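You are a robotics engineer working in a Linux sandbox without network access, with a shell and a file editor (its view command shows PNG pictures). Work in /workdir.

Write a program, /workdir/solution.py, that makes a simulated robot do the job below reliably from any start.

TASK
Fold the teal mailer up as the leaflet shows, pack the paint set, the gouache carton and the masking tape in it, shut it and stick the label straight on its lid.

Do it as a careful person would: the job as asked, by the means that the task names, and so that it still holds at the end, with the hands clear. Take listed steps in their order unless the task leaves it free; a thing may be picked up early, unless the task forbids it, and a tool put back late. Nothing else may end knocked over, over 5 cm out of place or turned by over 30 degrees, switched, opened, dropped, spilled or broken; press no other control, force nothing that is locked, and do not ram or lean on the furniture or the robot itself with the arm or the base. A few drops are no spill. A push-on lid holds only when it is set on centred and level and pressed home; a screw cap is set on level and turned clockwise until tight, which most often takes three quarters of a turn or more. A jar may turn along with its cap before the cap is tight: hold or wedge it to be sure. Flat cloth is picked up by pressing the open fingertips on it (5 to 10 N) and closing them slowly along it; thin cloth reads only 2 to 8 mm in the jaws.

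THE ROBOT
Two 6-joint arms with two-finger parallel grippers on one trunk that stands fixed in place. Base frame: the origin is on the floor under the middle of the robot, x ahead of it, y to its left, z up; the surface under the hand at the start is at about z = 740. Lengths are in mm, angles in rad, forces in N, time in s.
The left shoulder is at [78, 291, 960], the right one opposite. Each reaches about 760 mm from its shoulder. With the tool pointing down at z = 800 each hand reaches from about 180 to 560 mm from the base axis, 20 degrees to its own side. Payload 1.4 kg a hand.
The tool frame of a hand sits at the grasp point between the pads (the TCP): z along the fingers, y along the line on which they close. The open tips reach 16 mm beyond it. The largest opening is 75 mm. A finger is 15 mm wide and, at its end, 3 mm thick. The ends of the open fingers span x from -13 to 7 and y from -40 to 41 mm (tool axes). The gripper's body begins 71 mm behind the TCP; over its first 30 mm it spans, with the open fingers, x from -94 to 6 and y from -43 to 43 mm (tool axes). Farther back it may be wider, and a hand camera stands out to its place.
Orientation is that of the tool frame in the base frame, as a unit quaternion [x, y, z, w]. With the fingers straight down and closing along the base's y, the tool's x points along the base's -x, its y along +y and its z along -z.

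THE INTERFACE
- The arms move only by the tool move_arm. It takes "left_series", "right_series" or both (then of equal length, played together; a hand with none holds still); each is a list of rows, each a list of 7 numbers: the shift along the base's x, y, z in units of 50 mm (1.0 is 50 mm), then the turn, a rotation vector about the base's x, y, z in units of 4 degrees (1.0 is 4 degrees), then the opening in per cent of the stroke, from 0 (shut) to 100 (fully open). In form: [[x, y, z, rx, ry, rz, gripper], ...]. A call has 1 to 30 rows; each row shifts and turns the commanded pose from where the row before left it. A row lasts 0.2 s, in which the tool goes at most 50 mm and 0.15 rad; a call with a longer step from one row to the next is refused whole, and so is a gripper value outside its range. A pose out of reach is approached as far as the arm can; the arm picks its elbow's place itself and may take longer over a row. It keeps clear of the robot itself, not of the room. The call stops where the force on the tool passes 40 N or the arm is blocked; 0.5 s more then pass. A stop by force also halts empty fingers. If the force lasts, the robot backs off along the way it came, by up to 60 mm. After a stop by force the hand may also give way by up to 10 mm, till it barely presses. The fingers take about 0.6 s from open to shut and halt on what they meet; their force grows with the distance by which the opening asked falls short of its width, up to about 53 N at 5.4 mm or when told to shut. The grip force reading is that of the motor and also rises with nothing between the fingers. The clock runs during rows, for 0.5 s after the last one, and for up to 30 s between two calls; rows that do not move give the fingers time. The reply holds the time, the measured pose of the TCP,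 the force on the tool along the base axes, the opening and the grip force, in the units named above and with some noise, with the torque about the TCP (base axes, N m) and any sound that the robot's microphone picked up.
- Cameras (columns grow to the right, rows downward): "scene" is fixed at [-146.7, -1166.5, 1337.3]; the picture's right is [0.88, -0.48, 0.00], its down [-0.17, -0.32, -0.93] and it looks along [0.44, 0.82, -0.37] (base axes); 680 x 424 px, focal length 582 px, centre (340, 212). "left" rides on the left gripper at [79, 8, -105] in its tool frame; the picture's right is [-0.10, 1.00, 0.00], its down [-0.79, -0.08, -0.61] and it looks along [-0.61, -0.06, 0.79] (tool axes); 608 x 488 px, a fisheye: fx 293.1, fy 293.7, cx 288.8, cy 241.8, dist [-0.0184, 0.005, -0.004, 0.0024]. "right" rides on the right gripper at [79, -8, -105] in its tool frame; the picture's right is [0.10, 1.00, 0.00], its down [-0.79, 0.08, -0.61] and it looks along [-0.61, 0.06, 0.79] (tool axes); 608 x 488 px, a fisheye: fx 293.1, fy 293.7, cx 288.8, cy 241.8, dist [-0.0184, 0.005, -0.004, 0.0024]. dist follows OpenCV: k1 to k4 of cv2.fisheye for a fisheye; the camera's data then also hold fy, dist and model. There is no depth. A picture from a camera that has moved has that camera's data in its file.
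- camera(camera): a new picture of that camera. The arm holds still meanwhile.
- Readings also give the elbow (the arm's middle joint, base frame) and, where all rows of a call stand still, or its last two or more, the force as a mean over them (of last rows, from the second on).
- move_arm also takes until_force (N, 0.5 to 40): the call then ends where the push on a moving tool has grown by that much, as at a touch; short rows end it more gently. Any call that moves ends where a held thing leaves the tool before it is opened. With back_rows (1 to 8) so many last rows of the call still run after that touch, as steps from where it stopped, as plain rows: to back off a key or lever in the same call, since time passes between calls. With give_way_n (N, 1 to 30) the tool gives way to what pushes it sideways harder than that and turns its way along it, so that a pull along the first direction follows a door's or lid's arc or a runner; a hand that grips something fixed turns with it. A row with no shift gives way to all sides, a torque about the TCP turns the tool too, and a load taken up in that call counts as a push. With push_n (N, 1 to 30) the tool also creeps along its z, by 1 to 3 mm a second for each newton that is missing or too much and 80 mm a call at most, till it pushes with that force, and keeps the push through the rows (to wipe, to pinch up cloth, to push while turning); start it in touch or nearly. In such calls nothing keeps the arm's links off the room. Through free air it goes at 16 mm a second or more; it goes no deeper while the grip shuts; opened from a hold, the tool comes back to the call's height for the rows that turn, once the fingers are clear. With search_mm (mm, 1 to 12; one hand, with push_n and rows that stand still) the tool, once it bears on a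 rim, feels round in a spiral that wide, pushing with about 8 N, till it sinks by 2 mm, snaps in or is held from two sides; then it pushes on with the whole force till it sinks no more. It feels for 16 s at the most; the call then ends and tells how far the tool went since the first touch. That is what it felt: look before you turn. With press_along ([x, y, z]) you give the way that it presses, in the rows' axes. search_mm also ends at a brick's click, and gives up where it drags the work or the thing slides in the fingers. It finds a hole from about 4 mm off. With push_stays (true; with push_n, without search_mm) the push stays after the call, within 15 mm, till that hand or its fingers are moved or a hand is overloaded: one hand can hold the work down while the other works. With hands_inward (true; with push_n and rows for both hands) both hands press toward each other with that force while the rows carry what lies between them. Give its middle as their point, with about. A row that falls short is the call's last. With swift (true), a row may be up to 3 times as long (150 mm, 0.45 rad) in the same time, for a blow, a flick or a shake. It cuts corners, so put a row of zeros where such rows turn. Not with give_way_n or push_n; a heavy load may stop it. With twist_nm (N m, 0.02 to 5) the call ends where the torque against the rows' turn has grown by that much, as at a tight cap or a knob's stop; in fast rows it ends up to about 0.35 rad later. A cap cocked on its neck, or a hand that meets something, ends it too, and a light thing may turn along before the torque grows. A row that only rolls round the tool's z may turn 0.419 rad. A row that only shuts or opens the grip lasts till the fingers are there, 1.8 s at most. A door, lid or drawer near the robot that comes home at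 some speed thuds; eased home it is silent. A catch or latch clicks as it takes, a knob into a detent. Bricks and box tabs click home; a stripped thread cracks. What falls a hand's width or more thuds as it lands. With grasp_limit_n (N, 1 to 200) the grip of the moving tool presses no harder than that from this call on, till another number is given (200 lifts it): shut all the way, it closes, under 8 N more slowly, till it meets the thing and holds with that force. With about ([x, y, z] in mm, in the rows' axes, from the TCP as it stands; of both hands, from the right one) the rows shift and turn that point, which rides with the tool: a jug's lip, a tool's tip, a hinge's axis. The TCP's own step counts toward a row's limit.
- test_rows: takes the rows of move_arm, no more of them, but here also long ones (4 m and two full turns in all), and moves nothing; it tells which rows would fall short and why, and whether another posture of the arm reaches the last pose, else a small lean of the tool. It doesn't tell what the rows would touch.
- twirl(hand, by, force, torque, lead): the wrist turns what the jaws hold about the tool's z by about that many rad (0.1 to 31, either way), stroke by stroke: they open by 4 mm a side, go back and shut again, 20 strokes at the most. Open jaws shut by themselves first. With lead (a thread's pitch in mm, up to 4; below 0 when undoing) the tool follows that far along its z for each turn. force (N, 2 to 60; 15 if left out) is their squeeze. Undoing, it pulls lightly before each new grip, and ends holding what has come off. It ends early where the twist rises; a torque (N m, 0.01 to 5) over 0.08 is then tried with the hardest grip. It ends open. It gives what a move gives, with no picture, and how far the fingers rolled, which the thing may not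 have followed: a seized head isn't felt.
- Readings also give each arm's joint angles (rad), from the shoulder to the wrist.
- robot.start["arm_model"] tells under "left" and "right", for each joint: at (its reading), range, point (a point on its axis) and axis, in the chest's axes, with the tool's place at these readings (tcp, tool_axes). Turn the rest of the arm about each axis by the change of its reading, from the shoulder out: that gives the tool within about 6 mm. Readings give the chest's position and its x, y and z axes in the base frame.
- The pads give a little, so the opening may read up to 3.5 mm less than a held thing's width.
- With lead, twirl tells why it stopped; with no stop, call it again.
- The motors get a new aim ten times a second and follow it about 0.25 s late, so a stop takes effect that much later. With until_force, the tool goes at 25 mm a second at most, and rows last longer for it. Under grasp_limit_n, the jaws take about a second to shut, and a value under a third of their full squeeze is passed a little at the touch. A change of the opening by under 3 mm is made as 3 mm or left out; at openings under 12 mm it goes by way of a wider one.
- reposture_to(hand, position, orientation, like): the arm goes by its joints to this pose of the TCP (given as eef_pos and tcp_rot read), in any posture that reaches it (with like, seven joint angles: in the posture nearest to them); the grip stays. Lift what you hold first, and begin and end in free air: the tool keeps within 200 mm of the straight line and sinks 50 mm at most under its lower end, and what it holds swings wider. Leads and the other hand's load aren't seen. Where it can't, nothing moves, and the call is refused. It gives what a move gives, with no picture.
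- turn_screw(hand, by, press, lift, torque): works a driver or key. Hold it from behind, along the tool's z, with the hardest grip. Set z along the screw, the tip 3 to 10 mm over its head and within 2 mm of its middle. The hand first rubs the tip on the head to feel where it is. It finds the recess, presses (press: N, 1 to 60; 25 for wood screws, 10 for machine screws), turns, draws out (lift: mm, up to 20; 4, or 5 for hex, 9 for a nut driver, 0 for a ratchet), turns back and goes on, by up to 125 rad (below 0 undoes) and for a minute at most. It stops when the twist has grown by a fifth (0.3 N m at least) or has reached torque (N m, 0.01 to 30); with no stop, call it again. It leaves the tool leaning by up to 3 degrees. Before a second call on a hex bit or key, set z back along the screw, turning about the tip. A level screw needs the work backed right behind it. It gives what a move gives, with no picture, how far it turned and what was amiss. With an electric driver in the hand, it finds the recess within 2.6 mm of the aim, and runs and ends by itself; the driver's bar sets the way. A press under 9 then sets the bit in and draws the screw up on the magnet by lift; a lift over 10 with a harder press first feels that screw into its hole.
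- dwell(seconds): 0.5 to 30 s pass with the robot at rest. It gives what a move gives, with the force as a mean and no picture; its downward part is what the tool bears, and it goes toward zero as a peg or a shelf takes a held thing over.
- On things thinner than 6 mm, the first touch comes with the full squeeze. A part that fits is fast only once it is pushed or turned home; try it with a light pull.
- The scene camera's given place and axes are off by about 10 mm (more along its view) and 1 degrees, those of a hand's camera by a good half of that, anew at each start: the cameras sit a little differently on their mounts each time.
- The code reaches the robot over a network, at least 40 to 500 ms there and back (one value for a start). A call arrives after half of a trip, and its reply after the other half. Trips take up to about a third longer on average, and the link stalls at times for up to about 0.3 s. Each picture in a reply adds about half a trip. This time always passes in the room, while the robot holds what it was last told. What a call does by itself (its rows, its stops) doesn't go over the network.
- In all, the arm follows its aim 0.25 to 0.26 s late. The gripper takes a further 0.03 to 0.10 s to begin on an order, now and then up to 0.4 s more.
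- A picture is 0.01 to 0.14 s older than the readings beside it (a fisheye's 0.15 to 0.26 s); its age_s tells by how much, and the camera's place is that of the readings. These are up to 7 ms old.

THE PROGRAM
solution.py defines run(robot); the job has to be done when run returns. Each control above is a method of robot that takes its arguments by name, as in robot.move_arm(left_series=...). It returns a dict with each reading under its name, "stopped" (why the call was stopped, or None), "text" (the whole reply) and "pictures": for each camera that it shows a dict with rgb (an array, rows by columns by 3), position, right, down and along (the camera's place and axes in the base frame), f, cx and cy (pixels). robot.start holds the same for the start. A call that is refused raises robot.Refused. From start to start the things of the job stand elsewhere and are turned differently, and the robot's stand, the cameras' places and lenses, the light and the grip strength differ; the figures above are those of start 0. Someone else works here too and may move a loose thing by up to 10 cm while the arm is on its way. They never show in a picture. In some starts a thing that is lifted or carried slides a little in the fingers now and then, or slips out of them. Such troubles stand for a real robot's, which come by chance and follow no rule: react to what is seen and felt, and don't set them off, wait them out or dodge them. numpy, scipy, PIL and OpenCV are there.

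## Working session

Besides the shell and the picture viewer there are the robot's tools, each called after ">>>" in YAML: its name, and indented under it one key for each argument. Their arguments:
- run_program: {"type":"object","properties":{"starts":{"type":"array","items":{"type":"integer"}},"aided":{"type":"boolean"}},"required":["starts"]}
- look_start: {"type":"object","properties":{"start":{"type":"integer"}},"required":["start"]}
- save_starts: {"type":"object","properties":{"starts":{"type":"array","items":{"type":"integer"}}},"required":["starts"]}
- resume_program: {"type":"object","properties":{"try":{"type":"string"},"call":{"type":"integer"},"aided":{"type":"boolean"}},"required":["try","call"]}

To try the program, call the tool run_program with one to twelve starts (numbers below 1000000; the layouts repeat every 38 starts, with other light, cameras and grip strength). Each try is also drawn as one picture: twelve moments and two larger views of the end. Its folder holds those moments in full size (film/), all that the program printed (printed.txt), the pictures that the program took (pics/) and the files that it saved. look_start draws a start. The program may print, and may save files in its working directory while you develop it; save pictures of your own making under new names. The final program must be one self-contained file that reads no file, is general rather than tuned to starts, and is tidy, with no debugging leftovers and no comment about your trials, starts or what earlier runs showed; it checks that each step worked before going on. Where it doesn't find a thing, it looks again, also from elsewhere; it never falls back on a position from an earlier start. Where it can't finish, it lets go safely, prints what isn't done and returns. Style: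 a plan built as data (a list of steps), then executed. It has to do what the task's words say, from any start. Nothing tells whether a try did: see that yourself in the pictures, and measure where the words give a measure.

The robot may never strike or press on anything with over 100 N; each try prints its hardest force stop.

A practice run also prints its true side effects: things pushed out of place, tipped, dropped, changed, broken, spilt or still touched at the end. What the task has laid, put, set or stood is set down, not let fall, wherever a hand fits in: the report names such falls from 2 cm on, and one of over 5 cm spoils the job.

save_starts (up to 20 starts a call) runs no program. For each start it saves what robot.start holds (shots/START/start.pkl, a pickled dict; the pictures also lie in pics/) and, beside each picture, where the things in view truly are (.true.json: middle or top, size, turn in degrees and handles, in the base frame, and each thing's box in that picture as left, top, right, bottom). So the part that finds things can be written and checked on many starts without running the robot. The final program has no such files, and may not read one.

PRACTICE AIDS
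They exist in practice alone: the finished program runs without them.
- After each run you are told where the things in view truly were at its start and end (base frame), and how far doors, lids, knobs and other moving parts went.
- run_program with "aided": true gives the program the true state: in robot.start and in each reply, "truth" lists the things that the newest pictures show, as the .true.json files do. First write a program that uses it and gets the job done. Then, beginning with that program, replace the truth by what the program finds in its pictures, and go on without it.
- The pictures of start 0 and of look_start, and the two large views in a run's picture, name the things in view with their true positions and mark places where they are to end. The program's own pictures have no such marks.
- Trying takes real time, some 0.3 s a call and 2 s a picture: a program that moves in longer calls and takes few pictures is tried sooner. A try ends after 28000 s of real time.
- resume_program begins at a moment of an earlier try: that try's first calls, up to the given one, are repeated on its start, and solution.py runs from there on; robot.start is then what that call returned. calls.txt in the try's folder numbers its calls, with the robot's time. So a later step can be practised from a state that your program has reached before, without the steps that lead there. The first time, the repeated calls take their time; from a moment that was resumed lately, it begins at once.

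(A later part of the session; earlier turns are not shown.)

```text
truly, at the end (base frame, mm): label middle [391.0, -8.0, 797.0], turned -86.0 degrees; teal mailer right wall top middle [400.0, -97.0, 797.0], turned to 82.6 degrees (shut 90.0, open 0.0); teal mailer left wall top middle [386.0, 83.0, 797.0], turned to 82.4 degrees (shut 90.0, open 0.0); teal mailer right outer wall middle [400.0, -100.0, 769.0], turned to 89.5 degrees (shut 90.0, open 0.0); teal mailer right inner wall middle [400.0, -93.0, 770.0], turned to 96.6 degrees (shut 90.0, open 0.0); teal mailer right lid wing middle [399.0, -89.0, 774.0], turned to 88.9 degrees (shut 90.0, open 0.0); teal mailer left outer wall middle [386.0, 87.0, 769.0], turned to 89.5 degrees (shut 90.0, open 0.0); label feeder middle [477.0, -507.0, 777.0], turned -120.0 degrees; teal mailer left inner wall middle [386.0, 79.0, 770.0], turned to 96.8 degrees (shut 90.0, open 0.0); teal mailer left lid wing middle [387.0, 75.0, 774.0], turned to 88.9 degrees (shut 90.0, open 0.0); teal mailer front wall middle [336.0, -11.0, 769.0], turned to 89.3 degrees (shut 90.0, open 0.0); teal mailer tuck flap middle [339.0, -11.0, 768.0], turned to 88.3 degrees (shut 90.0, open 0.0); teal mailer lid middle [393.0, -7.0, 794.0], turned to 91.2 degrees (shut 90.0, open 0.0); teal mailer back wall middle [449.0, -2.0, 769.0], turned to 91.1 degrees (shut 90.0, open 0.0)
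truly, parts that move: teal mailer left back ear turns from 90 (shut) to 0 (open) degrees: 0 at the start, -8.3 to 172 on the way, 89.5 at the end; teal mailer left outer wall turns from 90 (shut) to 0 (open) degrees: -0 at the start, -0 to 90.5 on the way, 89.5 at the end; teal mailer left wall top turns from 90 (shut) to 0 (open) degrees: 0 at the start, -0.1 to 99 on the way, 82.4 at the end; teal mailer tuck flap turns from 90 (shut) to 0 (open) degrees: -0 at the start, -1.5 to 148 on the way, 88.3 at the end; teal mailer left inner wall turns from 90 (shut) to 0 (open) degrees: 0 at the start, 0 to 99.7 on the way, 96.8 at the end; teal mailer left lid wing turns from 90 (shut) to 0 (open) degrees: 0 at the start, -0.1 to 160.8 on the way, 88.9 at the end; teal mailer back wall turns from 90 (shut) to 0 (open) degrees: -0 at the start, -0 to 138.7 on the way, 91.1 at the end; teal mailer left front ear turns from 90 (shut) to 0 (open) degrees: -0 at the start, -77 to 172 on the way, 89.5 at the end

start 1918: the program ran to its end; ended at 1212 s after 554 calls; force stops 0; side effects: none; picture: runs/167_start1918/film.png
truly, at the start (base frame, mm): teal mailer middle [337.0, -25.0, 741.0], turned -112.0 degrees; paint set middle [279.0, 407.0, 750.0], turned -6.0 degrees; teal mailer inside top [341.0, -26.0, 743.0], turned -112.0 degrees; gouache carton middle [434.0, 414.0, 751.0], turned 39.0 degrees; masking tape middle [245.0, 200.0, 749.0], turned 40.0 degrees; label middle [382.0, -344.0, 815.0], turned -63.0 degrees; teal mailer front wall middle [259.0, 6.0, 741.0], turned to 0.0 degrees (shut 90.0, open 0.0); teal mailer right front ear middle [218.0, -100.0, 741.0], turned to -0.0 degrees (shut 90.0, open 0.0); teal mailer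 right outer wall middle [292.0, -137.0, 741.0], turned to -0.0 degrees (shut 90.0, open 0.0); teal mailer right wall top middle [281.0, -166.0, 741.0], turned to 0.0 degrees (shut 90.0, open 0.0); teal mailer back wall middle [415.0, -56.0, 741.0], turned to -0.0 degrees (shut 90.0, open 0.0); teal mailer right inner wall middle [269.0, -194.0, 741.0], turned to 0.0 degrees (shut 90.0, open 0.0); teal mailer right back ear middle [371.0, -162.0, 741.0], turned to 0.0 degrees (shut 90.0, open 0.0); teal mailer left front ear middle [303.0, 113.0, 741.0], turned to -0.0 degrees (shut 90.0, open 0.0); teal mailer left outer wall middle [382.0, 88.0, 741.0], turned to -0.0 degrees (shut 90.0, open 0.0); teal mailer left wall top middle [393.0, 116.0, 741.0], turned to 0.0 degrees (shut 90.0, open 0.0)
truly, at the end (base frame, mm): label middle [410.0, 0.0, 796.0], turned -84.0 degrees; label feeder middle [427.0, -321.0, 777.0], turned -63.0 degrees; teal mailer left wall top middle [401.0, 92.0, 797.0], turned to 82.8 degrees (shut 90.0, open 0.0); teal mailer left outer wall middle [401.0, 96.0, 769.0], turned to 89.5 degrees (shut 90.0, open 0.0); teal mailer left inner wall middle [402.0, 89.0, 770.0], turned to 96.4 degrees (shut 90.0, open 0.0); teal mailer left lid wing middle [402.0, 85.0, 774.0], turned to 88.9 degrees (shut 90.0, open 0.0); teal mailer right wall top middle [424.0, -87.0, 797.0], turned to 81.4 degrees (shut 90.0, open 0.0); teal mailer right outer wall middle [425.0, -90.0, 769.0], turned to 89.6 degrees (shut 90.0, open 0.0); sienna watercolour pan middle [293.0, -608.0, 752.0], turned -91.0 degrees; teal mailer right inner wall middle [424.0, -83.0, 771.0], turned to 97.7 degrees (shut 90.0, open 0.0); teal mailer right lid wing middle [423.0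, -79.0, 774.0], turned to 88.9 degrees (shut 90.0, open 0.0); lime watercolour pan middle [357.0, -607.0, 752.0], turned -84.0 degrees; rose watercolour pan middle [293.0, -654.0, 752.0], turned -90.0 degrees; teal mailer lid middle [413.0, 3.0, 794.0], turned to 91.2 degrees (shut 90.0, open 0.0); teal mailer front wall middle [356.0, -4.0, 769.0], turned to 89.3 degrees (shut 90.0, open 0.0); teal mailer tuck flap middle [360.0, -4.0, 768.0], turned to 89.0 degrees (shut 90.0, open 0.0)
truly, parts that move: teal mailer front wall turns from 90 (shut) to 0 (open) degrees: 0 at the start, 0 to 160.7 on the way, 89.3 at the end; teal mailer right front ear turns from 90 (shut) to 0 (open) degrees: -0 at the start, -77.2 to 172 on the way, 89.5 at the end; teal mailer right outer wall turns from 90 (shut) to 0 (open) degrees: -0 at the start, -0.3 to 90.5 on the way, 89.6 at the end; teal mailer right wall top turns from 90 (shut) to 0 (open) degrees: 0 at the start, 0 to 99 on the way, 81.4 at the end; teal mailer back wall turns from 90 (shut) to 0 (open) degrees: -0 at the start, -0 to 138 on the way, 91.1 at the end; teal mailer right inner wall turns from 90 (shut) to 0 (open) degrees: 0 at the start, 0 to 102.4 on the way, 97.7 at the end; teal mailer right back ear turns from 90 (shut) to 0 (open) degrees: 0 at the start, -6.9 to 158.8 on the way, 89.5 at the end; teal mailer left front ear turns from 90 (shut) to 0 (open) degrees: -0 at the start, -77.2 to 172 on the way, 89.5 at the end
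pack the masking tape: the jaws shut to 0 mm on the masking tape

start 1919: the program ran to its end; ended at 1114 s after 544 calls; force stops 0; side effects: none; picture: runs/167_start1919/film.png
truly, at the start (base frame, mm): teal mailer middle [342.0, -107.0, 741.0], turned -74.0 degrees; paint set middle [468.0, 124.0, 750.0], turned 131.0 degrees; teal mailer inside top [346.0, -105.0, 743.0], turned -74.0 degrees; gouache carton middle [407.0, 221.0, 751.0], turned 149.0 degrees; masking tape middle [563.0, 129.0, 749.0], turned 131.0 degrees; label middle [376.0, -400.0, 815.0], turned -100.0 degrees; teal mailer front wall middle [262.0, -129.0, 741.0], turned to 0.0 degrees (shut 90.0, open 0.0); teal mailer right front ear middle [294.0, -239.0, 741.0], turned to -0.0 degrees (shut 90.0, open 0.0); teal mailer right outer wall middle [375.0, -223.0, 741.0], turned to -0.0 degrees (shut 90.0, open 0.0); teal mailer back wall middle [423.0, -84.0, 741.0], turned to -0.0 degrees (shut 90.0, open 0.0); teal mailer left front ear middle [232.0, -18.0, 741.0], turned to -0.0 degrees (shut 90.0, open 0.0); teal mailer right wall top middle [383.0, -253.0, 741.0], turned to 0.0 degrees (shut 90.0, open 0.0); teal mailer left outer wall middle [310.0, 10.0, 741.0], turned to -0.0 degrees (shut 90.0, open 0.0); teal mailer right back ear middle [453.0, -195.0, 741.0], turned to 0.0 degrees (shut 90.0, open 0.0); teal mailer right inner wall middle [392.0, -282.0, 741.0], turned to 0.0 degrees (shut 90.0, open 0.0); teal mailer left wall top middle [301.0, 40.0, 741.0], turned to 0.0 degrees (shut 90.0, open 0.0)
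truly, at the end (base frame, mm): label middle [399.0, 3.0, 796.0], turned -82.0 degrees; label feeder middle [425.0, -408.0, 777.0], turned -100.0 degrees; teal mailer left wall top middle [384.0, 91.0, 797.0], turned to 81.9 degrees (shut 90.0, open 0.0); teal mailer right wall top middle [410.0, -87.0, 797.0], turned to 81.2 degrees (shut 90.0, open 0.0); teal mailer left outer wall middle [384.0, 95.0, 769.0], turned to 89.5 degrees (shut 90.0, open 0.0); teal mailer left inner wall middle [385.0, 88.0, 770.0], turned to 97.3 degrees (shut 90.0, open 0.0); teal mailer left lid wing middle [386.0, 84.0, 774.0], turned to 88.9 degrees (shut 90.0, open 0.0); teal mailer right outer wall middle [411.0, -90.0, 769.0], turned to 89.6 degrees (shut 90.0, open 0.0); teal mailer right inner wall middle [410.0, -83.0, 771.0], turned to 98.0 degrees (shut 90.0, open 0.0); teal mailer front wall middle [341.0, -6.0, 769.0], turned to 89.3 degrees (shut 90.0, open 0.0); teal mailer tuck flap middle [344.0, -6.0, 768.0], turned to 88.3 degrees (shut 90.0, open 0.0); teal mailer lid middle [398.0, 2.0, 794.0], turned to 91.2 degrees (shut 90.0, open 0.0); sienna watercolour pan middle [343.0, -708.0, 752.0], turned -91.0 degrees
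truly, parts that move: teal mailer front wall turns from 90 (shut) to 0 (open) degrees: 0 at the start, 0 to 160.9 on the way, 89.3 at the end; teal mailer right front ear turns from 90 (shut) to 0 (open) degrees: -0 at the start, -77.8 to 172 on the way, 89.5 at the end; teal mailer right outer wall turns from 90 (shut) to 0 (open) degrees: -0 at the start, -1.2 to 90.5 on the way, 89.6 at the end; teal mailer back wall turns from 90 (shut) to 0 (open) degrees: -0 at the start, -0 to 140.3 on the way, 91.2 at the end; teal mailer left front ear turns from 90 (shut) to 0 (open) degrees: -0 at the start, -77.8 to 172 on the way, 89.5 at the end; teal mailer right wall top turns from 90 (shut) to 0 (open) degrees: 0 at the start, -0.2 to 99.1 on the way, 81.2 at the end; teal mailer left outer wall turns from 90 (shut) to 0 (open) degrees: -0 at the start, -0.9 to 90.5 on the way, 89.5 at the end; teal mailer right back ear turns from 90 (shut) to 0 (open) degrees: 0 at the start, -11.7 to 157.8 on the way, 89.5 at the end

start 1920: the program ran to its end; ended at 1193 s after 556 calls; force stops 0; side effects: none; picture: runs/167_start1920/film.png
truly, at the start (base frame, mm): teal mailer middle [388.0, -121.0, 741.0], turned -125.0 degrees; paint set middle [265.0, 227.0, 750.0], turned -32.0 degrees; teal mailer inside top [391.0, -124.0, 743.0], turned -125.0 degrees; gouache carton middle [463.0, 162.0, 751.0], turned 30.0 degrees; masking tape middle [258.0, 104.0, 749.0], turned 178.0 degrees; label middle [342.0, -421.0, 815.0], turned -70.0 degrees; teal mailer right front ear middle [255.0, -169.0, 741.0], turned to -0.0 degrees (shut 90.0, open 0.0); teal mailer front wall middle [319.0, -74.0, 741.0], turned to 0.0 degrees (shut 90.0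, open 0.0); teal mailer right outer wall middle [319.0, -221.0, 741.0], turned to -0.0 degrees (shut 90.0, open 0.0); teal mailer left front ear middle [385.0, 20.0, 741.0], turned to -0.0 degrees (shut 90.0, open 0.0); teal mailer right wall top middle [302.0, -246.0, 741.0], turned to 0.0 degrees (shut 90.0, open 0.0); teal mailer right inner wall middle [284.0, -271.0, 741.0], turned to 0.0 degrees (shut 90.0, open 0.0); teal mailer right back ear middle [391.0, -263.0, 741.0], turned to 0.0 degrees (shut 90.0, open 0.0); teal mailer back wall middle [457.0, -169.0, 741.0], turned to -0.0 degrees (shut 90.0, open 0.0); teal mailer left outer wall middle [457.0, -22.0, 741.0], turned to -0.0 degrees (shut 90.0, open 0.0); teal mailer left wall top middle [474.0, 4.0, 741.0], turned to 0.0 degrees (shut 90.0, open 0.0)
truly, at the end (base frame, mm): label middle [407.0, -6.0, 797.0], turned -80.0 degrees; label feeder middle [389.0, -404.0, 777.0], turned -70.0 degrees; teal mailer left wall top middle [391.0, 85.0, 797.0], turned to 81.4 degrees (shut 90.0, open 0.0); teal mailer right wall top middle [422.0, -93.0, 797.0], turned to 80.6 degrees (shut 90.0, open 0.0); teal mailer left outer wall middle [391.0, 88.0, 769.0], turned to 89.6 degrees (shut 90.0, open 0.0); teal mailer right outer wall middle [423.0, -96.0, 769.0], turned to 89.6 degrees (shut 90.0, open 0.0); teal mailer left inner wall middle [392.0, 81.0, 771.0], turned to 97.8 degrees (shut 90.0, open 0.0); teal mailer left lid wing middle [393.0, 77.0, 774.0], turned to 88.9 degrees (shut 90.0, open 0.0); teal mailer right inner wall middle [422.0, -89.0, 771.0], turned to 98.5 degrees (shut 90.0, open 0.0); teal mailer right lid wing middle [421.0, -85.0, 774.0], turned to 88.9 degrees (shut 90.0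, open 0.0); teal mailer front wall middle [351.0, -14.0, 769.0], turned to 89.3 degrees (shut 90.0, open 0.0); teal mailer tuck flap middle [354.0, -14.0, 768.0], turned to 88.4 degrees (shut 90.0, open 0.0); teal mailer lid middle [407.0, -4.0, 794.0], turned to 91.1 degrees (shut 90.0, open 0.0); mailer leaflet middle [647.0, 286.0, 873.0], turned -93.0 degrees; sienna watercolour pan middle [293.0, -708.0, 752.0], turned -91.0 degrees; lime watercolour pan middle [357.0, -707.0, 752.0], turned -84.0 degrees
truly, parts that move: teal mailer right front ear turns from 90 (shut) to 0 (open) degrees: -0 at the start, -76.9 to 172 on the way, 89.5 at the end; teal mailer front wall turns from 90 (shut) to 0 (open) degrees: 0 at the start, 0 to 160.7 on the way, 89.3 at the end; teal mailer right outer wall turns from 90 (shut) to 0 (open) degrees: -0 at the start, -0.6 to 90.5 on the way, 89.6 at the end; teal mailer left front ear turns from 90 (shut) to 0 (open) degrees: -0 at the start, -76.9 to 172 on the way, 89.5 at the end; teal mailer right wall top turns from 90 (shut) to 0 (open) degrees: 0 at the start, 0 to 98.5 on the way, 80.6 at the end; teal mailer right inner wall turns from 90 (shut) to 0 (open) degrees: 0 at the start, 0 to 108.1 on the way, 98.5 at the end; teal mailer right back ear turns from 90 (shut) to 0 (open) degrees: 0 at the start, -6.7 to 161.6 on the way, 89.5 at the end; teal mailer back wall turns from 90 (shut) to 0 (open) degrees: -0 at the start, -0 to 137.9 on the way, 91.1 at the end

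start 1921: the program ran to its end; ended at 1269 s after 587 calls; force stops 0; side effects: none; picture: runs/167_start1921/film.png
truly, at the start (base frame, mm): teal mailer middle [347.0, -179.0, 741.0], turned -91.0 degrees; paint set middle [273.0, 151.0, 750.0], turned 30.0 degrees; teal mailer inside top [351.0, -179.0, 743.0], turned -91.0 degrees; gouache carton middle [430.0, 109.0, 751.0], turned -2.0 degrees; masking tape middle [376.0, 215.0, 749.0], turned 99.0 degrees; label middle [374.0, -454.0, 815.0], turned -112.0 degrees; teal mailer right front ear middle [262.0, -292.0, 741.0], turned to -0.0 degrees (shut 90.0, open 0.0); teal mailer right outer wall middle [344.0, -300.0, 741.0], turned to -0.0 degrees (shut 90.0, open 0.0); teal mailer right wall top middle [344.0, -331.0, 741.0], turned to 0.0 degrees (shut 90.0, open 0.0); teal mailer front wall middle [263.0, -177.0, 741.0], turned to 0.0 degrees (shut 90.0, open 0.0); teal mailer right inner wall middle [343.0, -361.0, 741.0], turned to 0.0 degrees (shut 90.0, open 0.0); teal mailer right back ear middle [427.0, -295.0, 741.0], turned to 0.0 degrees (shut 90.0, open 0.0); teal mailer back wall middle [431.0, -181.0, 741.0], turned to -0.0 degrees (shut 90.0, open 0.0); teal mailer left inner wall middle [350.0, 3.0, 741.0], turned to 0.0 degrees (shut 90.0, open 0.0); teal mailer left wall top middle [350.0, -27.0, 741.0], turned to 0.0 degrees (shut 90.0, open 0.0); teal mailer left front ear middle [266.0, -63.0, 741.0], turned to -0.0 degrees (shut 90.0, open 0.0)
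truly, at the end (base frame, mm): label middle [382.0, -10.0, 797.0], turned -86.0 degrees; label feeder middle [420.0, -473.0, 777.0], turned -112.0 degrees; teal mailer right wall top middle [389.0, -100.0, 797.0], turned to 81.8 degrees (shut 90.0, open 0.0); teal mailer left wall top middle [378.0, 80.0, 797.0], turned to 81.3 degrees (shut 90.0, open 0.0); teal mailer right outer wall middle [389.0, -103.0, 769.0], turned to 89.5 degrees (shut 90.0, open 0.0); teal mailer right inner wall middle [389.0, -96.0, 770.0], turned to 97.3 degrees (shut 90.0, open 0.0); teal mailer right lid wing middle [389.0, -92.0, 774.0], turned to 88.9 degrees (shut 90.0, open 0.0); teal mailer left outer wall middle [378.0, 84.0, 769.0], turned to 89.6 degrees (shut 90.0, open 0.0); teal mailer left inner wall middle [378.0, 77.0, 771.0], turned to 97.9 degrees (shut 90.0, open 0.0); teal mailer left lid wing middle [378.0, 73.0, 774.0], turned to 88.9 degrees (shut 90.0, open 0.0); teal mailer front wall middle [327.0, -13.0, 769.0], turned to 89.3 degrees (shut 90.0, open 0.0); teal mailer tuck flap middle [330.0, -13.0, 768.0], turned to 88.4 degrees (shut 90.0, open 0.0); teal mailer lid middle [384.0, -10.0, 794.0], turned to 91.2 degrees (shut 90.0, open 0.0); teal mailer back wall middle [439.0, -6.0, 769.0], turned to 91.2 degrees (shut 90.0, open 0.0); mailer leaflet middle [669.0, 196.0, 873.0], turned -82.0 degrees
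truly, parts that move: teal mailer right front ear turns from 90 (shut) to 0 (open) degrees: -0 at the start, -77.6 to 172 on the way, 89.5 at the end; teal mailer right outer wall turns from 90 (shut) to 0 (open) degrees: -0 at the start, -0.5 to 90.5 on the way, 89.5 at the end; teal mailer right wall top turns from 90 (shut) to 0 (open) degrees: 0 at the start, 0 to 99 on the way, 81.8 at the end; teal mailer front wall turns from 90 (shut) to 0 (open) degrees: 0 at the start, 0 to 160.8 on the way, 89.3 at the end; teal mailer right inner wall turns from 90 (shut) to 0 (open) degrees: 0 at the start, 0 to 108.2 on the way, 97.3 at the end; teal mailer right back ear turns from 90 (shut) to 0 (open) degrees: 0 at the start, -9.8 to 158.2 on the way, 89.5 at the end; teal mailer back wall turns from 90 (shut) to 0 (open) degrees: -0 at the start, -0 to 139.4 on the way, 91.2 at the end; teal mailer left inner wall turns from 90 (shut) to 0 (open) degrees: 0 at the start, 0 to 110.4 on the way, 97.9 at the end
raise the front wall: the pad slid off the edge

start 1922: the program ran to its end; ended at 1304 s after 555 calls; force stops 0; side effects: none; picture: runs/167_start1922/film.png
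truly, at the start (base frame, mm): teal mailer middle [516.0, -16.0, 741.0], turned 158.0 degrees; paint set middle [307.0, 214.0, 750.0], turned -177.0 degrees; teal mailer inside top [515.0, -20.0, 743.0], turned 158.0 degrees; gouache carton middle [508.0, 197.0, 751.0], turned 101.0 degrees; masking tape middle [439.0, 384.0, 749.0], turned -137.0 degrees; label middle [424.0, -366.0, 815.0], turned -128.0 degrees; teal mailer right lid wing middle [359.0, -134.0, 741.0], turned to 0.0 degrees (shut 90.0, open 0.0); teal mailer right back ear middle [379.0, -51.0, 741.0], turned to 0.0 degrees (shut 90.0, open 0.0); teal mailer right front ear middle [440.0, 103.0, 741.0], turned to -0.0 degrees (shut 90.0, open 0.0); teal mailer right wall top middle [375.0, 40.0, 741.0], turned to 0.0 degrees (shut 90.0, open 0.0); teal mailer right inner wall middle [347.0, 51.0, 741.0], turned to 0.0 degrees (shut 90.0, open 0.0); teal mailer right outer wall middle [404.0, 28.0, 741.0], turned to -0.0 degrees (shut 90.0, open 0.0); teal mailer lid middle [455.0, -171.0, 741.0], turned to -0.0 degrees (shut 90.0, open 0.0); teal mailer back wall middle [485.0, -94.0, 741.0], turned to -0.0 degrees (shut 90.0, open 0.0); teal mailer tuck flap middle [426.0, -244.0, 741.0], turned to -0.0 degrees (shut 90.0, open 0.0); teal mailer front wall middle [547.0, 62.0, 741.0], turned to 0.0 degrees (shut 90.0, open 0.0)
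truly, at the end (base frame, mm): label middle [372.0, -2.0, 796.0], turned -89.0 degrees; label feeder middle [463.0, -396.0, 777.0], turned -128.0 degrees; teal mailer right wall top middle [376.0, -94.0, 797.0], turned to 81.8 degrees (shut 90.0, open 0.0); teal mailer left wall top middle [372.0, 86.0, 797.0], turned to 81.4 degrees (shut 90.0, open 0.0); teal mailer right outer wall middle [376.0, -97.0, 769.0], turned to 89.5 degrees (shut 90.0, open 0.0); teal mailer right inner wall middle [376.0, -90.0, 770.0], turned to 97.4 degrees (shut 90.0, open 0.0); teal mailer right lid wing middle [376.0, -86.0, 774.0], turned to 88.9 degrees (shut 90.0, open 0.0); teal mailer left outer wall middle [372.0, 90.0, 769.0], turned to 89.6 degrees (shut 90.0, open 0.0); teal mailer left inner wall middle [372.0, 83.0, 771.0], turned to 97.8 degrees (shut 90.0, open 0.0); teal mailer left lid wing middle [372.0, 79.0, 774.0], turned to 88.9 degrees (shut 90.0, open 0.0); teal mailer front wall middle [317.0, -5.0, 769.0], turned to 89.3 degrees (shut 90.0, open 0.0); teal mailer lid middle [375.0, -4.0, 794.0], turned to 91.1 degrees (shut 90.0, open 0.0); teal mailer tuck flap middle [320.0, -5.0, 768.0], turned to 88.6 degrees (shut 90.0, open 0.0); sienna watercolour pan middle [343.0, -658.0, 752.0], turned -91.0 degrees; teal mailer back wall middle [430.0, -3.0, 769.0], turned to 91.2 degrees (shut 90.0, open 0.0); lime watercolour pan middle [407.0, -657.0, 752.0], turned -84.0 degrees
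truly, parts that move: teal mailer right lid wing turns from 90 (shut) to 0 (open) degrees: 0 at the start, 0 to 160.8 on the way, 88.9 at the end; teal mailer right back ear turns from 90 (shut) to 0 (open) degrees: 0 at the start, -10.9 to 161.4 on the way, 89.5 at the end; teal mailer right front ear turns from 90 (shut) to 0 (open) degrees: -0 at the start, -77.3 to 172 on the way, 89.5 at the end; teal mailer right wall top turns from 90 (shut) to 0 (open) degrees: 0 at the start, -0.4 to 98.6 on the way, 81.8 at the end; teal mailer right inner wall turns from 90 (shut) to 0 (open) degrees: 0 at the start, -0.2 to 109.1 on the way, 97.4 at the end; teal mailer right outer wall turns from 90 (shut) to 0 (open) degrees: -0 at the start, -1.3 to 90.5 on the way, 89.5 at the end; teal mailer lid turns from 90 (shut) to 0 (open) degrees: -0 at the start, -64.3 to 91.3 on the way, 91.1 at the end; teal mailer back wall turns from 90 (shut) to 0 (open) degrees: -0 at the start, -0 to 139.9 on the way, 91.2 at the end

start 1923: the program ran to its end; ended at 1139 s after 542 calls; force stops 0; side effects: none; picture: runs/167_start1923/film.png
truly, at the start (base frame, mm): teal mailer middle [432.0, 58.0, 741.0], turned -115.0 degrees; paint set middle [267.0, 387.0, 750.0], turned -119.0 degrees; teal mailer inside top [436.0, 56.0, 743.0], turned -115.0 degrees; gouache carton middle [494.0, 457.0, 751.0], turned -95.0 degrees; masking tape middle [313.0, 245.0, 749.0], turned 104.0 degrees; label middle [358.0, -336.0, 815.0], turned -67.0 degrees; teal mailer left front ear middle [406.0, 197.0, 741.0], turned to -0.0 degrees (shut 90.0, open 0.0); teal mailer right front ear middle [309.0, -11.0, 741.0], turned to -0.0 degrees (shut 90.0, open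 0.0); teal mailer right inner wall middle [355.0, -107.0, 741.0], turned to 0.0 degrees (shut 90.0, open 0.0); teal mailer right wall top middle [368.0, -79.0, 741.0], turned to 0.0 degrees (shut 90.0, open 0.0); teal mailer right outer wall middle [381.0, -52.0, 741.0], turned to -0.0 degrees (shut 90.0, open 0.0); teal mailer front wall middle [356.0, 94.0, 741.0], turned to 0.0 degrees (shut 90.0, open 0.0); teal mailer left outer wall middle [483.0, 168.0, 741.0], turned to -0.0 degrees (shut 90.0, open 0.0); teal mailer left wall top middle [497.0, 196.0, 741.0], turned to 0.0 degrees (shut 90.0, open 0.0); teal mailer left inner wall middle [509.0, 223.0, 741.0], turned to 0.0 degrees (shut 90.0, open 0.0); teal mailer right back ear middle [459.0, -81.0, 741.0], turned to 0.0 degrees (shut 90.0, open 0.0)
truly, at the end (base frame, mm): label middle [400.0, -10.0, 796.0], turned -85.0 degrees; label feeder middle [404.0, -317.0, 777.0], turned -67.0 degrees; teal mailer right wall top middle [403.0, -102.0, 797.0], turned to 81.1 degrees (shut 90.0, open 0.0); teal mailer left wall top middle [390.0, 78.0, 797.0], turned to 81.4 degrees (shut 90.0, open 0.0); teal mailer right outer wall middle [404.0, -106.0, 769.0], turned to 89.6 degrees (shut 90.0, open 0.0); teal mailer right inner wall middle [403.0, -99.0, 771.0], turned to 98.1 degrees (shut 90.0, open 0.0); teal mailer left outer wall middle [389.0, 81.0, 769.0], turned to 89.6 degrees (shut 90.0, open 0.0); teal mailer left inner wall middle [390.0, 74.0, 771.0], turned to 97.8 degrees (shut 90.0, open 0.0); teal mailer left lid wing middle [390.0, 70.0, 774.0], turned to 88.9 degrees (shut 90.0, open 0.0); sienna watercolour pan middle [343.0, -608.0, 752.0], turned -91.0 degrees; lime watercolour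 pan middle [407.0, -607.0, 752.0], turned -84.0 degrees; teal mailer front wall middle [340.0, -17.0, 769.0], turned to 89.3 degrees (shut 90.0, open 0.0); teal mailer tuck flap middle [343.0, -17.0, 768.0], turned to 88.3 degrees (shut 90.0, open 0.0); teal mailer lid middle [397.0, -12.0, 794.0], turned to 91.2 degrees (shut 90.0, open 0.0); rose watercolour pan middle [343.0, -653.0, 752.0], turned -90.0 degrees; grey watercolour pan middle [407.0, -655.0, 752.0], turned -93.0 degrees
truly, parts that move: teal mailer left front ear turns from 90 (shut) to 0 (open) degrees: -0 at the start, -77.8 to 172 on the way, 89.5 at the end; teal mailer right front ear turns from 90 (shut) to 0 (open) degrees: -0 at the start, -77.8 to 172 on the way, 89.5 at the end; teal mailer right inner wall turns from 90 (shut) to 0 (open) degrees: 0 at the start, 0 to 107.5 on the way, 98.1 at the end; teal mailer right wall top turns from 90 (shut) to 0 (open) degrees: 0 at the start, 0 to 99 on the way, 81.1 at the end; teal mailer right outer wall turns from 90 (shut) to 0 (open) degrees: -0 at the start, -0.7 to 90.5 on the way, 89.6 at the end; teal mailer front wall turns from 90 (shut) to 0 (open) degrees: 0 at the start, 0 to 160.9 on the way, 89.3 at the end; teal mailer left outer wall turns from 90 (shut) to 0 (open) degrees: -0 at the start, -1.4 to 90.5 on the way, 89.6 at the end; teal mailer left wall top turns from 90 (shut) to 0 (open) degrees: 0 at the start, -0.3 to 99.2 on the way, 81.4 at the end
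```

>>> run_program:
  starts: [1924,1925,1926,1927,1928,1929,1930,1931,1932,1933,1934,1935]

```text
start 1924: the program ran to its end; ended at 1214 s after 596 calls; force stops 0; side effects: none; picture: runs/168_start1924/film.png
truly, at the start (base frame, mm): teal mailer middle [461.0, 18.0, 741.0], turned 97.0 degrees; paint set middle [315.0, 156.0, 750.0], turned 77.0 degrees; teal mailer inside top [457.0, 17.0, 743.0], turned 97.0 degrees; gouache carton middle [438.0, 312.0, 751.0], turned 157.0 degrees; masking tape middle [278.0, 317.0, 749.0], turned -117.0 degrees; label middle [439.0, -332.0, 815.0], turned -77.0 degrees; teal mailer left lid wing middle [308.0, -105.0, 741.0], turned to 0.0 degrees (shut 90.0, open 0.0); teal mailer lid middle [296.0, -4.0, 741.0], turned to -0.0 degrees (shut 90.0, open 0.0); teal mailer tuck flap middle [218.0, -14.0, 741.0], turned to -0.0 degrees (shut 90.0, open 0.0); teal mailer back wall middle [377.0, 7.0, 741.0], turned to -0.0 degrees (shut 90.0, open 0.0); teal mailer left back ear middle [394.0, -107.0, 741.0], turned to 0.0 degrees (shut 90.0, open 0.0); teal mailer right lid wing middle [281.0, 97.0, 741.0], turned to 0.0 degrees (shut 90.0, open 0.0); teal mailer right back ear middle [364.0, 121.0, 741.0], turned to 0.0 degrees (shut 90.0, open 0.0); teal mailer left outer wall middle [477.0, -102.0, 741.0], turned to -0.0 degrees (shut 90.0, open 0.0); teal mailer left wall top middle [481.0, -133.0, 741.0], turned to 0.0 degrees (shut 90.0, open 0.0); teal mailer right inner wall middle [437.0, 198.0, 741.0], turned to 0.0 degrees (shut 90.0, open 0.0)
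truly, at the end (base frame, mm): label middle [394.0, -17.0, 796.0], turned -85.0 degrees; label feeder middle [488.0, -321.0, 777.0], turned -77.0 degrees; teal mailer right wall top middle [399.0, -107.0, 797.0], turned to 81.0 degrees (shut 90.0, open 0.0); teal mailer right outer wall middle [399.0, -111.0, 769.0], turned to 89.6 degrees (shut 90.0, open 0.0); teal mailer left wall top middle [383.0, 72.0, 797.0], turned to 82.4 degrees (shut 90.0, open 0.0); teal mailer right inner wall middle [398.0, -103.0, 771.0], turned to 98.2 degrees (shut 90.0, open 0.0); teal mailer left outer wall middle [383.0, 76.0, 769.0], turned to 89.5 degrees (shut 90.0, open 0.0); teal mailer left inner wall middle [383.0, 69.0, 770.0], turned to 96.8 degrees (shut 90.0, open 0.0); teal mailer left lid wing middle [384.0, 65.0, 774.0], turned to 88.9 degrees (shut 90.0, open 0.0); sienna watercolour pan middle [343.0, -608.0, 752.0], turned -91.0 degrees; lime watercolour pan middle [407.0, -607.0, 752.0], turned -84.0 degrees; teal mailer front wall middle [334.0, -22.0, 769.0], turned to 89.3 degrees (shut 90.0, open 0.0); teal mailer tuck flap middle [337.0, -22.0, 768.0], turned to 88.4 degrees (shut 90.0, open 0.0); teal mailer lid middle [391.0, -17.0, 794.0], turned to 91.1 degrees (shut 90.0, open 0.0); rose watercolour pan middle [343.0, -653.0, 752.0], turned -90.0 degrees; grey watercolour pan middle [407.0, -655.0, 752.0], turned -93.0 degrees
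truly, parts that move: teal mailer left lid wing turns from 90 (shut) to 0 (open) degrees: 0 at the start, 0 to 157.1 on the way, 88.9 at the end; teal mailer lid turns from 90 (shut) to 0 (open) degrees: -0 at the start, -60.5 to 91.3 on the way, 91.1 at the end; teal mailer tuck flap turns from 90 (shut) to 0 (open) degrees: -0 at the start, -1.5 to 146.3 on the way, 88.4 at the end; teal mailer back wall turns from 90 (shut) to 0 (open) degrees: -0 at the start, -0 to 136.8 on the way, 91.2 at the end; teal mailer left back ear turns from 90 (shut) to 0 (open) degrees: 0 at the start, -4.5 to 161 on the way, 89.5 at the end; teal mailer right lid wing turns from 90 (shut) to 0 (open) degrees: 0 at the start, 0 to 155.7 on the way, 88.9 at the end; teal mailer right back ear turns from 90 (shut) to 0 (open) degrees: 0 at the start, -4.5 to 159.7 on the way, 89.5 at the end; teal mailer left outer wall turns from 90 (shut) to 0 (open) degrees: -0 at the start, -1.2 to 90.5 on the way, 89.5 at the end
set the goods out of the way: stopped in row 9 (left hand): the held thing left the tool; the commanded pose is now the measured one
pack the gouache carton: the jaws shut to 0 mm on the gouache carton

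start 1925: the program ran to its end; ended at 1186 s after 554 calls; force stops 0; side effects: none; picture: runs/168_start1925/film.png
truly, at the start (base frame, mm): teal mailer middle [396.0, -217.0, 741.0], turned -11.0 degrees; paint set middle [268.0, 50.0, 750.0], turned -64.0 degrees; teal mailer inside top [397.0, -213.0, 743.0], turned -11.0 degrees; gouache carton middle [402.0, 289.0, 751.0], turned 156.0 degrees; masking tape middle [500.0, 178.0, 749.0], turned -20.0 degrees; label middle [446.0, -528.0, 815.0], turned -53.0 degrees; teal mailer left outer wall middle [277.0, -194.0, 741.0], turned to -0.0 degrees (shut 90.0, open 0.0); teal mailer left wall top middle [247.0, -188.0, 741.0], turned to -0.0 degrees (shut 90.0, open 0.0); teal mailer left lid wing middle [328.0, -33.0, 741.0], turned to 0.0 degrees (shut 90.0, open 0.0); teal mailer left front ear middle [267.0, -276.0, 741.0], turned to -0.0 degrees (shut 90.0, open 0.0); teal mailer front wall middle [380.0, -300.0, 741.0], turned to 0.0 degrees (shut 90.0, open 0.0); teal mailer left back ear middle [300.0, -114.0, 741.0], turned to 0.0 degrees (shut 90.0, open 0.0); teal mailer back wall middle [412.0, -135.0, 741.0], turned to -0.0 degrees (shut 90.0, open 0.0); teal mailer left inner wall middle [217.0, -182.0, 741.0], turned to -0.0 degrees (shut 90.0, open 0.0); teal mailer tuck flap middle [444.0, 23.0, 741.0], turned to -0.0 degrees (shut 90.0, open 0.0); teal mailer lid middle [428.0, -54.0, 741.0], turned to -0.0 degrees (shut 90.0, open 0.0)
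truly, at the end (base frame, mm): label middle [401.0, 8.0, 796.0], turned -82.0 degrees; teal mailer left wall top middle [387.0, 96.0, 797.0], turned to 80.4 degrees (shut 90.0, open 0.0); teal mailer right wall top middle [409.0, -83.0, 797.0], turned to 81.0 degrees (shut 90.0, open 0.0); teal mailer left outer wall middle [387.0, 99.0, 769.0], turned to 89.6 degrees (shut 90.0, open 0.0); teal mailer left inner wall middle [388.0, 92.0, 771.0], turned to 98.7 degrees (shut 90.0, open 0.0); teal mailer left lid wing middle [388.0, 88.0, 774.0], turned to 88.9 degrees (shut 90.0, open 0.0); label feeder middle [486.0, -498.0, 777.0], turned -53.0 degrees; teal mailer right outer wall middle [409.0, -87.0, 769.0], turned to 89.6 degrees (shut 90.0, open 0.0); teal mailer right inner wall middle [409.0, -80.0, 771.0], turned to 98.1 degrees (shut 90.0, open 0.0); teal mailer right lid wing middle [408.0, -76.0, 774.0], turned to 88.9 degrees (shut 90.0, open 0.0); teal mailer front wall middle [342.0, -1.0, 769.0], turned to 89.3 degrees (shut 90.0, open 0.0); teal mailer tuck flap middle [345.0, 0.0, 768.0], turned to 88.3 degrees (shut 90.0, open 0.0); teal mailer lid middle [399.0, 6.0, 794.0], turned to 91.2 degrees (shut 90.0, open 0.0); teal mailer back wall middle [454.0, 13.0, 769.0], turned to 91.2 degrees (shut 90.0, open 0.0)
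truly, parts that move: teal mailer left outer wall turns from 90 (shut) to 0 (open) degrees: -0 at the start, -0.8 to 90.5 on the way, 89.6 at the end; teal mailer left wall top turns from 90 (shut) to 0 (open) degrees: -0 at the start, -0 to 99.1 on the way, 80.4 at the end; teal mailer left lid wing turns from 90 (shut) to 0 (open) degrees: 0 at the start, 0 to 159.5 on the way, 88.9 at the end; teal mailer left front ear turns from 90 (shut) to 0 (open) degrees: -0 at the start, -77.9 to 172 on the way, 89.5 at the end; teal mailer front wall turns from 90 (shut) to 0 (open) degrees: 0 at the start, 0 to 160.9 on the way, 89.3 at the end; teal mailer left back ear turns from 90 (shut) to 0 (open) degrees: 0 at the start, -10.6 to 168.9 on the way, 89.5 at the end; teal mailer back wall turns from 90 (shut) to 0 (open) degrees: -0 at the start, -0 to 139.8 on the way, 91.2 at the end; teal mailer left inner wall turns from 90 (shut) to 0 (open) degrees: -0 at the start, -0 to 110.3 on the way, 98.7 at the end

start 1926: the program ran to its end; ended at 1224 s after 574 calls; force stops 0; side effects: none; picture: runs/168_start1926/film.png
truly, at the start (base frame, mm): teal mailer middle [486.0, -38.0, 741.0], turned -107.0 degrees; paint set middle [378.0, 362.0, 750.0], turned -163.0 degrees; teal mailer inside top [489.0, -40.0, 743.0], turned -107.0 degrees; gouache carton middle [594.0, 361.0, 751.0], turned -177.0 degrees; masking tape middle [369.0, 265.0, 749.0], turned -149.0 degrees; label middle [578.0, -307.0, 815.0], turned -95.0 degrees; teal mailer left front ear middle [439.0, 95.0, 741.0], turned to -0.0 degrees (shut 90.0, open 0.0); sienna watercolour pan middle [443.0, -558.0, 752.0], turned -91.0 degrees; rose watercolour pan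 middle [443.0, -603.0, 752.0], turned -90.0 degrees; teal mailer left inner wall middle [538.0, 136.0, 741.0], turned to 0.0 degrees (shut 90.0, open 0.0); teal mailer left wall top middle [529.0, 107.0, 741.0], turned to 0.0 degrees (shut 90.0, open 0.0); teal mailer left outer wall middle [520.0, 78.0, 741.0], turned to -0.0 degrees (shut 90.0, open 0.0); lime watercolour pan middle [507.0, -557.0, 752.0], turned -84.0 degrees; teal mailer front wall middle [405.0, -14.0, 741.0], turned to 0.0 degrees (shut 90.0, open 0.0); teal mailer right inner wall middle [433.0, -213.0, 741.0], turned to 0.0 degrees (shut 90.0, open 0.0); teal watercolour pan middle [443.0, -651.0, 752.0], turned -85.0 degrees
truly, at the end (base frame, mm): label middle [406.0, -1.0, 796.0], turned -85.0 degrees; teal mailer left wall top middle [398.0, 90.0, 797.0], turned to 82.3 degrees (shut 90.0, open 0.0); teal mailer right wall top middle [413.0, -90.0, 797.0], turned to 81.8 degrees (shut 90.0, open 0.0); teal mailer left outer wall middle [397.0, 93.0, 769.0], turned to 89.5 degrees (shut 90.0, open 0.0); teal mailer left inner wall middle [398.0, 86.0, 770.0], turned to 96.9 degrees (shut 90.0, open 0.0); teal mailer left lid wing middle [398.0, 82.0, 774.0], turned to 88.9 degrees (shut 90.0, open 0.0); teal mailer right outer wall middle [413.0, -93.0, 769.0], turned to 89.5 degrees (shut 90.0, open 0.0); teal mailer right inner wall middle [413.0, -86.0, 770.0], turned to 97.4 degrees (shut 90.0, open 0.0); sienna watercolour pan middle [443.0, -558.0, 752.0], turned -91.0 degrees; teal mailer front wall middle [349.0, -5.0, 769.0], turned to 89.3 degrees (shut 90.0, open 0.0); rose watercolour pan middle [443.0, -603.0, 752.0], turned -90.0 degrees; teal mailer tuck flap middle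 [352.0, -5.0, 768.0], turned to 88.3 degrees (shut 90.0, open 0.0); lime watercolour pan middle [507.0, -557.0, 752.0], turned -84.0 degrees; teal mailer lid middle [406.0, 0.0, 794.0], turned to 91.2 degrees (shut 90.0, open 0.0); label feeder middle [628.0, -312.0, 777.0], turned -95.0 degrees; grey watercolour pan middle [507.0, -605.0, 752.0], turned -93.0 degrees
truly, parts that move: teal mailer left front ear turns from 90 (shut) to 0 (open) degrees: -0 at the start, -77.3 to 172 on the way, 89.5 at the end; teal mailer left inner wall turns from 90 (shut) to 0 (open) degrees: 0 at the start, -0.1 to 101.6 on the way, 96.9 at the end; teal mailer left wall top turns from 90 (shut) to 0 (open) degrees: 0 at the start, -0.3 to 99.4 on the way, 82.3 at the end; teal mailer left outer wall turns from 90 (shut) to 0 (open) degrees: -0 at the start, -1.2 to 90.5 on the way, 89.5 at the end; teal mailer front wall turns from 90 (shut) to 0 (open) degrees: 0 at the start, 0 to 160.7 on the way, 89.3 at the end; teal mailer right inner wall turns from 90 (shut) to 0 (open) degrees: 0 at the start, 0 to 109.4 on the way, 97.4 at the end; teal mailer right wall top turns from 90 (shut) to 0 (open) degrees: 0 at the start, 0 to 99.1 on the way, 81.8 at the end; teal mailer right front ear turns from 90 (shut) to 0 (open) degrees: -0 at the start, -77.3 to 172 on the way, 89.5 at the end
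raise the front wall: the pad slid off the edge
raise the front wall: the pad slid off the edge

start 1927: the program ran to its end; ended at 1157 s after 556 calls; force stops 0; side effects: none; picture: runs/168_start1927/film.png
truly, at the start (base frame, mm): teal mailer middle [461.0, -183.0, 741.0], turned -88.0 degrees; paint set middle [344.0, 0.0, 750.0], turned -112.0 degrees; teal mailer inside top [465.0, -183.0, 743.0], turned -88.0 degrees; gouache carton middle [520.0, 129.0, 751.0], turned 12.0 degrees; masking tape middle [354.0, 247.0, 749.0], turned -93.0 degrees; label middle [328.0, -534.0, 815.0], turned -81.0 degrees; teal mailer right front ear middle [383.0, -301.0, 741.0], turned to -0.0 degrees (shut 90.0, open 0.0); teal mailer right outer wall middle [466.0, -304.0, 741.0], turned to -0.0 degrees (shut 90.0, open 0.0); teal mailer front wall middle [377.0, -187.0, 741.0], turned to 0.0 degrees (shut 90.0, open 0.0); teal mailer right wall top middle [467.0, -335.0, 741.0], turned to 0.0 degrees (shut 90.0, open 0.0); teal mailer right inner wall middle [469.0, -365.0, 741.0], turned to 0.0 degrees (shut 90.0, open 0.0); teal mailer left front ear middle [373.0, -72.0, 741.0], turned to -0.0 degrees (shut 90.0, open 0.0); teal mailer left inner wall middle [453.0, -1.0, 741.0], turned to 0.0 degrees (shut 90.0, open 0.0); teal mailer left wall top middle [454.0, -31.0, 741.0], turned to 0.0 degrees (shut 90.0, open 0.0); label feeder middle [377.0, -526.0, 777.0], turned -81.0 degrees; teal mailer right back ear middle [548.0, -294.0, 741.0], turned to 0.0 degrees (shut 90.0, open 0.0)
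truly, at the end (base frame, mm): label middle [402.0, 1.0, 796.0], turned -85.0 degrees; label feeder middle [377.0, -526.0, 777.0], turned -81.0 degrees; teal mailer left wall top middle [393.0, 91.0, 797.0], turned to 82.3 degrees (shut 90.0, open 0.0); teal mailer right wall top middle [414.0, -88.0, 797.0], turned to 80.4 degrees (shut 90.0, open 0.0); teal mailer left outer wall middle [393.0, 94.0, 769.0], turned to 89.5 degrees (shut 90.0, open 0.0); teal mailer left inner wall middle [393.0, 87.0, 770.0], turned to 96.9 degrees (shut 90.0, open 0.0); teal mailer left lid wing middle [394.0, 83.0, 774.0], turned to 88.9 degrees (shut 90.0, open 0.0); teal mailer right outer wall middle [415.0, -92.0, 769.0], turned to 89.6 degrees (shut 90.0, open 0.0); teal mailer right inner wall middle [414.0, -85.0, 771.0], turned to 98.7 degrees (shut 90.0, open 0.0); teal mailer right lid wing middle [413.0, -81.0, 774.0], turned to 88.9 degrees (shut 90.0, open 0.0); teal mailer front wall middle [347.0, -5.0, 769.0], turned to 89.3 degrees (shut 90.0, open 0.0); teal mailer tuck flap middle [350.0, -5.0, 768.0], turned to 88.4 degrees (shut 90.0, open 0.0); teal mailer lid middle [404.0, 1.0, 794.0], turned to 91.1 degrees (shut 90.0, open 0.0); teal mailer back wall middle [459.0, 8.0, 769.0], turned to 91.2 degrees (shut 90.0, open 0.0)
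truly, parts that move: teal mailer right front ear turns from 90 (shut) to 0 (open) degrees: -0 at the start, -78.1 to 172 on the way, 89.5 at the end; teal mailer right outer wall turns from 90 (shut) to 0 (open) degrees: -0 at the start, -1.5 to 90.5 on the way, 89.6 at the end; teal mailer front wall turns from 90 (shut) to 0 (open) degrees: 0 at the start, 0 to 161 on the way, 89.3 at the end; teal mailer right wall top turns from 90 (shut) to 0 (open) degrees: 0 at the start, -0.3 to 99.1 on the way, 80.4 at the end; teal mailer right inner wall turns from 90 (shut) to 0 (open) degrees: 0 at the start, -0.2 to 110 on the way, 98.7 at the end; teal mailer left front ear turns from 90 (shut) to 0 (open) degrees: -0 at the start, -78.1 to 172 on the way, 89.5 at the end; teal mailer left inner wall turns from 90 (shut) to 0 (open) degrees: 0 at the start, -0.8 to 105.2 on the way, 96.9 at the end; teal mailer left wall top turns from 90 (shut) to 0 (open) degrees: 0 at the start, -0.9 to 99.3 on the way, 82.3 at the end

start 1928: the program ran to its end; ended at 1360 s after 619 calls; force stops 0; side effects: none; picture: runs/168_start1928/film.png
truly, at the start (base frame, mm): teal mailer middle [382.0, -119.0, 741.0], turned -98.0 degrees; paint set middle [492.0, 108.0, 750.0], turned -87.0 degrees; teal mailer inside top [386.0, -119.0, 743.0], turned -98.0 degrees; gouache carton middle [328.0, 305.0, 751.0], turned -5.0 degrees; masking tape middle [371.0, 217.0, 749.0], turned -6.0 degrees; label middle [403.0, -427.0, 815.0], turned -127.0 degrees; teal mailer front wall middle [299.0, -107.0, 741.0], turned to 0.0 degrees (shut 90.0, open 0.0); teal mailer right front ear middle [283.0, -220.0, 741.0], turned to -0.0 degrees (shut 90.0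, open 0.0); teal mailer right outer wall middle [364.0, -238.0, 741.0], turned to -0.0 degrees (shut 90.0, open 0.0); teal mailer left front ear middle [317.0, 7.0, 741.0], turned to -0.0 degrees (shut 90.0, open 0.0); teal mailer left inner wall middle [409.0, 61.0, 741.0], turned to 0.0 degrees (shut 90.0, open 0.0); teal mailer right wall top middle [360.0, -269.0, 741.0], turned to 0.0 degrees (shut 90.0, open 0.0); teal mailer left outer wall middle [400.0, 1.0, 741.0], turned to -0.0 degrees (shut 90.0, open 0.0); teal mailer back wall middle [465.0, -131.0, 741.0], turned to -0.0 degrees (shut 90.0, open 0.0); teal mailer left wall top middle [404.0, 31.0, 741.0], turned to 0.0 degrees (shut 90.0, open 0.0); teal mailer right inner wall middle [355.0, -299.0, 741.0], turned to 0.0 degrees (shut 90.0, open 0.0)
truly, at the end (base frame, mm): label middle [393.0, -12.0, 796.0], turned -85.0 degrees; label feeder middle [443.0, -457.0, 777.0], turned -127.0 degrees; teal mailer right wall top middle [403.0, -100.0, 797.0], turned to 80.6 degrees (shut 90.0, open 0.0); teal mailer left wall top middle [385.0, 79.0, 797.0], turned to 81.4 degrees (shut 90.0, open 0.0); teal mailer right outer wall middle [403.0, -103.0, 769.0], turned to 89.6 degrees (shut 90.0, open 0.0); teal mailer left outer wall middle [385.0, 83.0, 769.0], turned to 89.6 degrees (shut 90.0, open 0.0); teal mailer right inner wall middle [403.0, -96.0, 771.0], turned to 98.5 degrees (shut 90.0, open 0.0); teal mailer left inner wall middle [386.0, 76.0, 771.0], turned to 97.8 degrees (shut 90.0, open 0.0); teal mailer left lid wing middle [386.0, 72.0, 774.0], turned to 88.9 degrees (shut 90.0, open 0.0); teal mailer front wall middle [338.0, -16.0, 769.0], turned to 89.3 degrees (shut 90.0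, open 0.0); teal mailer tuck flap middle [341.0, -16.0, 768.0], turned to 88.4 degrees (shut 90.0, open 0.0); teal mailer lid middle [395.0, -10.0, 794.0], turned to 91.2 degrees (shut 90.0, open 0.0); teal mailer back wall middle [450.0, -5.0, 769.0], turned to 91.1 degrees (shut 90.0, open 0.0); mailer leaflet middle [688.0, 272.0, 873.0], turned -93.0 degrees; sienna watercolour pan middle [343.0, -708.0, 752.0], turned -91.0 degrees
truly, parts that move: teal mailer front wall turns from 90 (shut) to 0 (open) degrees: 0 at the start, 0 to 160.8 on the way, 89.3 at the end; teal mailer right front ear turns from 90 (shut) to 0 (open) degrees: -0 at the start, -77.4 to 172 on the way, 89.5 at the end; teal mailer right outer wall turns from 90 (shut) to 0 (open) degrees: -0 at the start, -1 to 90.5 on the way, 89.6 at the end; teal mailer left front ear turns from 90 (shut) to 0 (open) degrees: -0 at the start, -77.4 to 172 on the way, 89.5 at the end; teal mailer left inner wall turns from 90 (shut) to 0 (open) degrees: 0 at the start, 0 to 106.4 on the way, 97.8 at the end; teal mailer right wall top turns from 90 (shut) to 0 (open) degrees: 0 at the start, -0.5 to 98.9 on the way, 80.6 at the end; teal mailer left outer wall turns from 90 (shut) to 0 (open) degrees: -0 at the start, -0 to 90.5 on the way, 89.6 at the end; teal mailer back wall turns from 90 (shut) to 0 (open) degrees: -0 at the start, -0 to 140 on the way, 91.1 at the end
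set the goods out of the way: stopped in row 1 (left hand): the held thing left the tool; the commanded pose is now the measured one
pack the gouache carton: stopped in row 9 (left hand): the held thing left the tool; the commanded pose is now the measured one

start 1929: the program ran to its end; ended at 1276 s after 572 calls; force stops 0; side effects: none; picture: runs/168_start1929/film.png
truly, at the start (base frame, mm): teal mailer middle [514.0, -84.0, 741.0], turned 142.0 degrees; paint set middle [402.0, 332.0, 750.0], turned 92.0 degrees; teal mailer inside top [512.0, -87.0, 743.0], turned 142.0 degrees; gouache carton middle [306.0, 240.0, 751.0], turned -165.0 degrees; masking tape middle [415.0, 199.0, 749.0], turned 10.0 degrees; label middle [481.0, -413.0, 815.0], turned -95.0 degrees; teal mailer tuck flap middle [363.0, -277.0, 741.0], turned to -0.0 degrees (shut 90.0, open 0.0); sienna watercolour pan middle [343.0, -658.0, 752.0], turned -91.0 degrees; teal mailer right inner wall middle [371.0, 28.0, 741.0], turned to 0.0 degrees (shut 90.0, open 0.0); teal mailer right wall top middle [395.0, 10.0, 741.0], turned to 0.0 degrees (shut 90.0, open 0.0); lime watercolour pan middle [407.0, -657.0, 752.0], turned -84.0 degrees; label feeder middle [531.0, -418.0, 777.0], turned -95.0 degrees; rose watercolour pan middle [343.0, -704.0, 752.0], turned -90.0 degrees; teal mailer right outer wall middle [419.0, -9.0, 741.0], turned to -0.0 degrees (shut 90.0, open 0.0); teal mailer right back ear middle [373.0, -78.0, 741.0], turned to 0.0 degrees (shut 90.0, open 0.0); grey watercolour pan middle [407.0, -705.0, 752.0], turned -93.0 degrees
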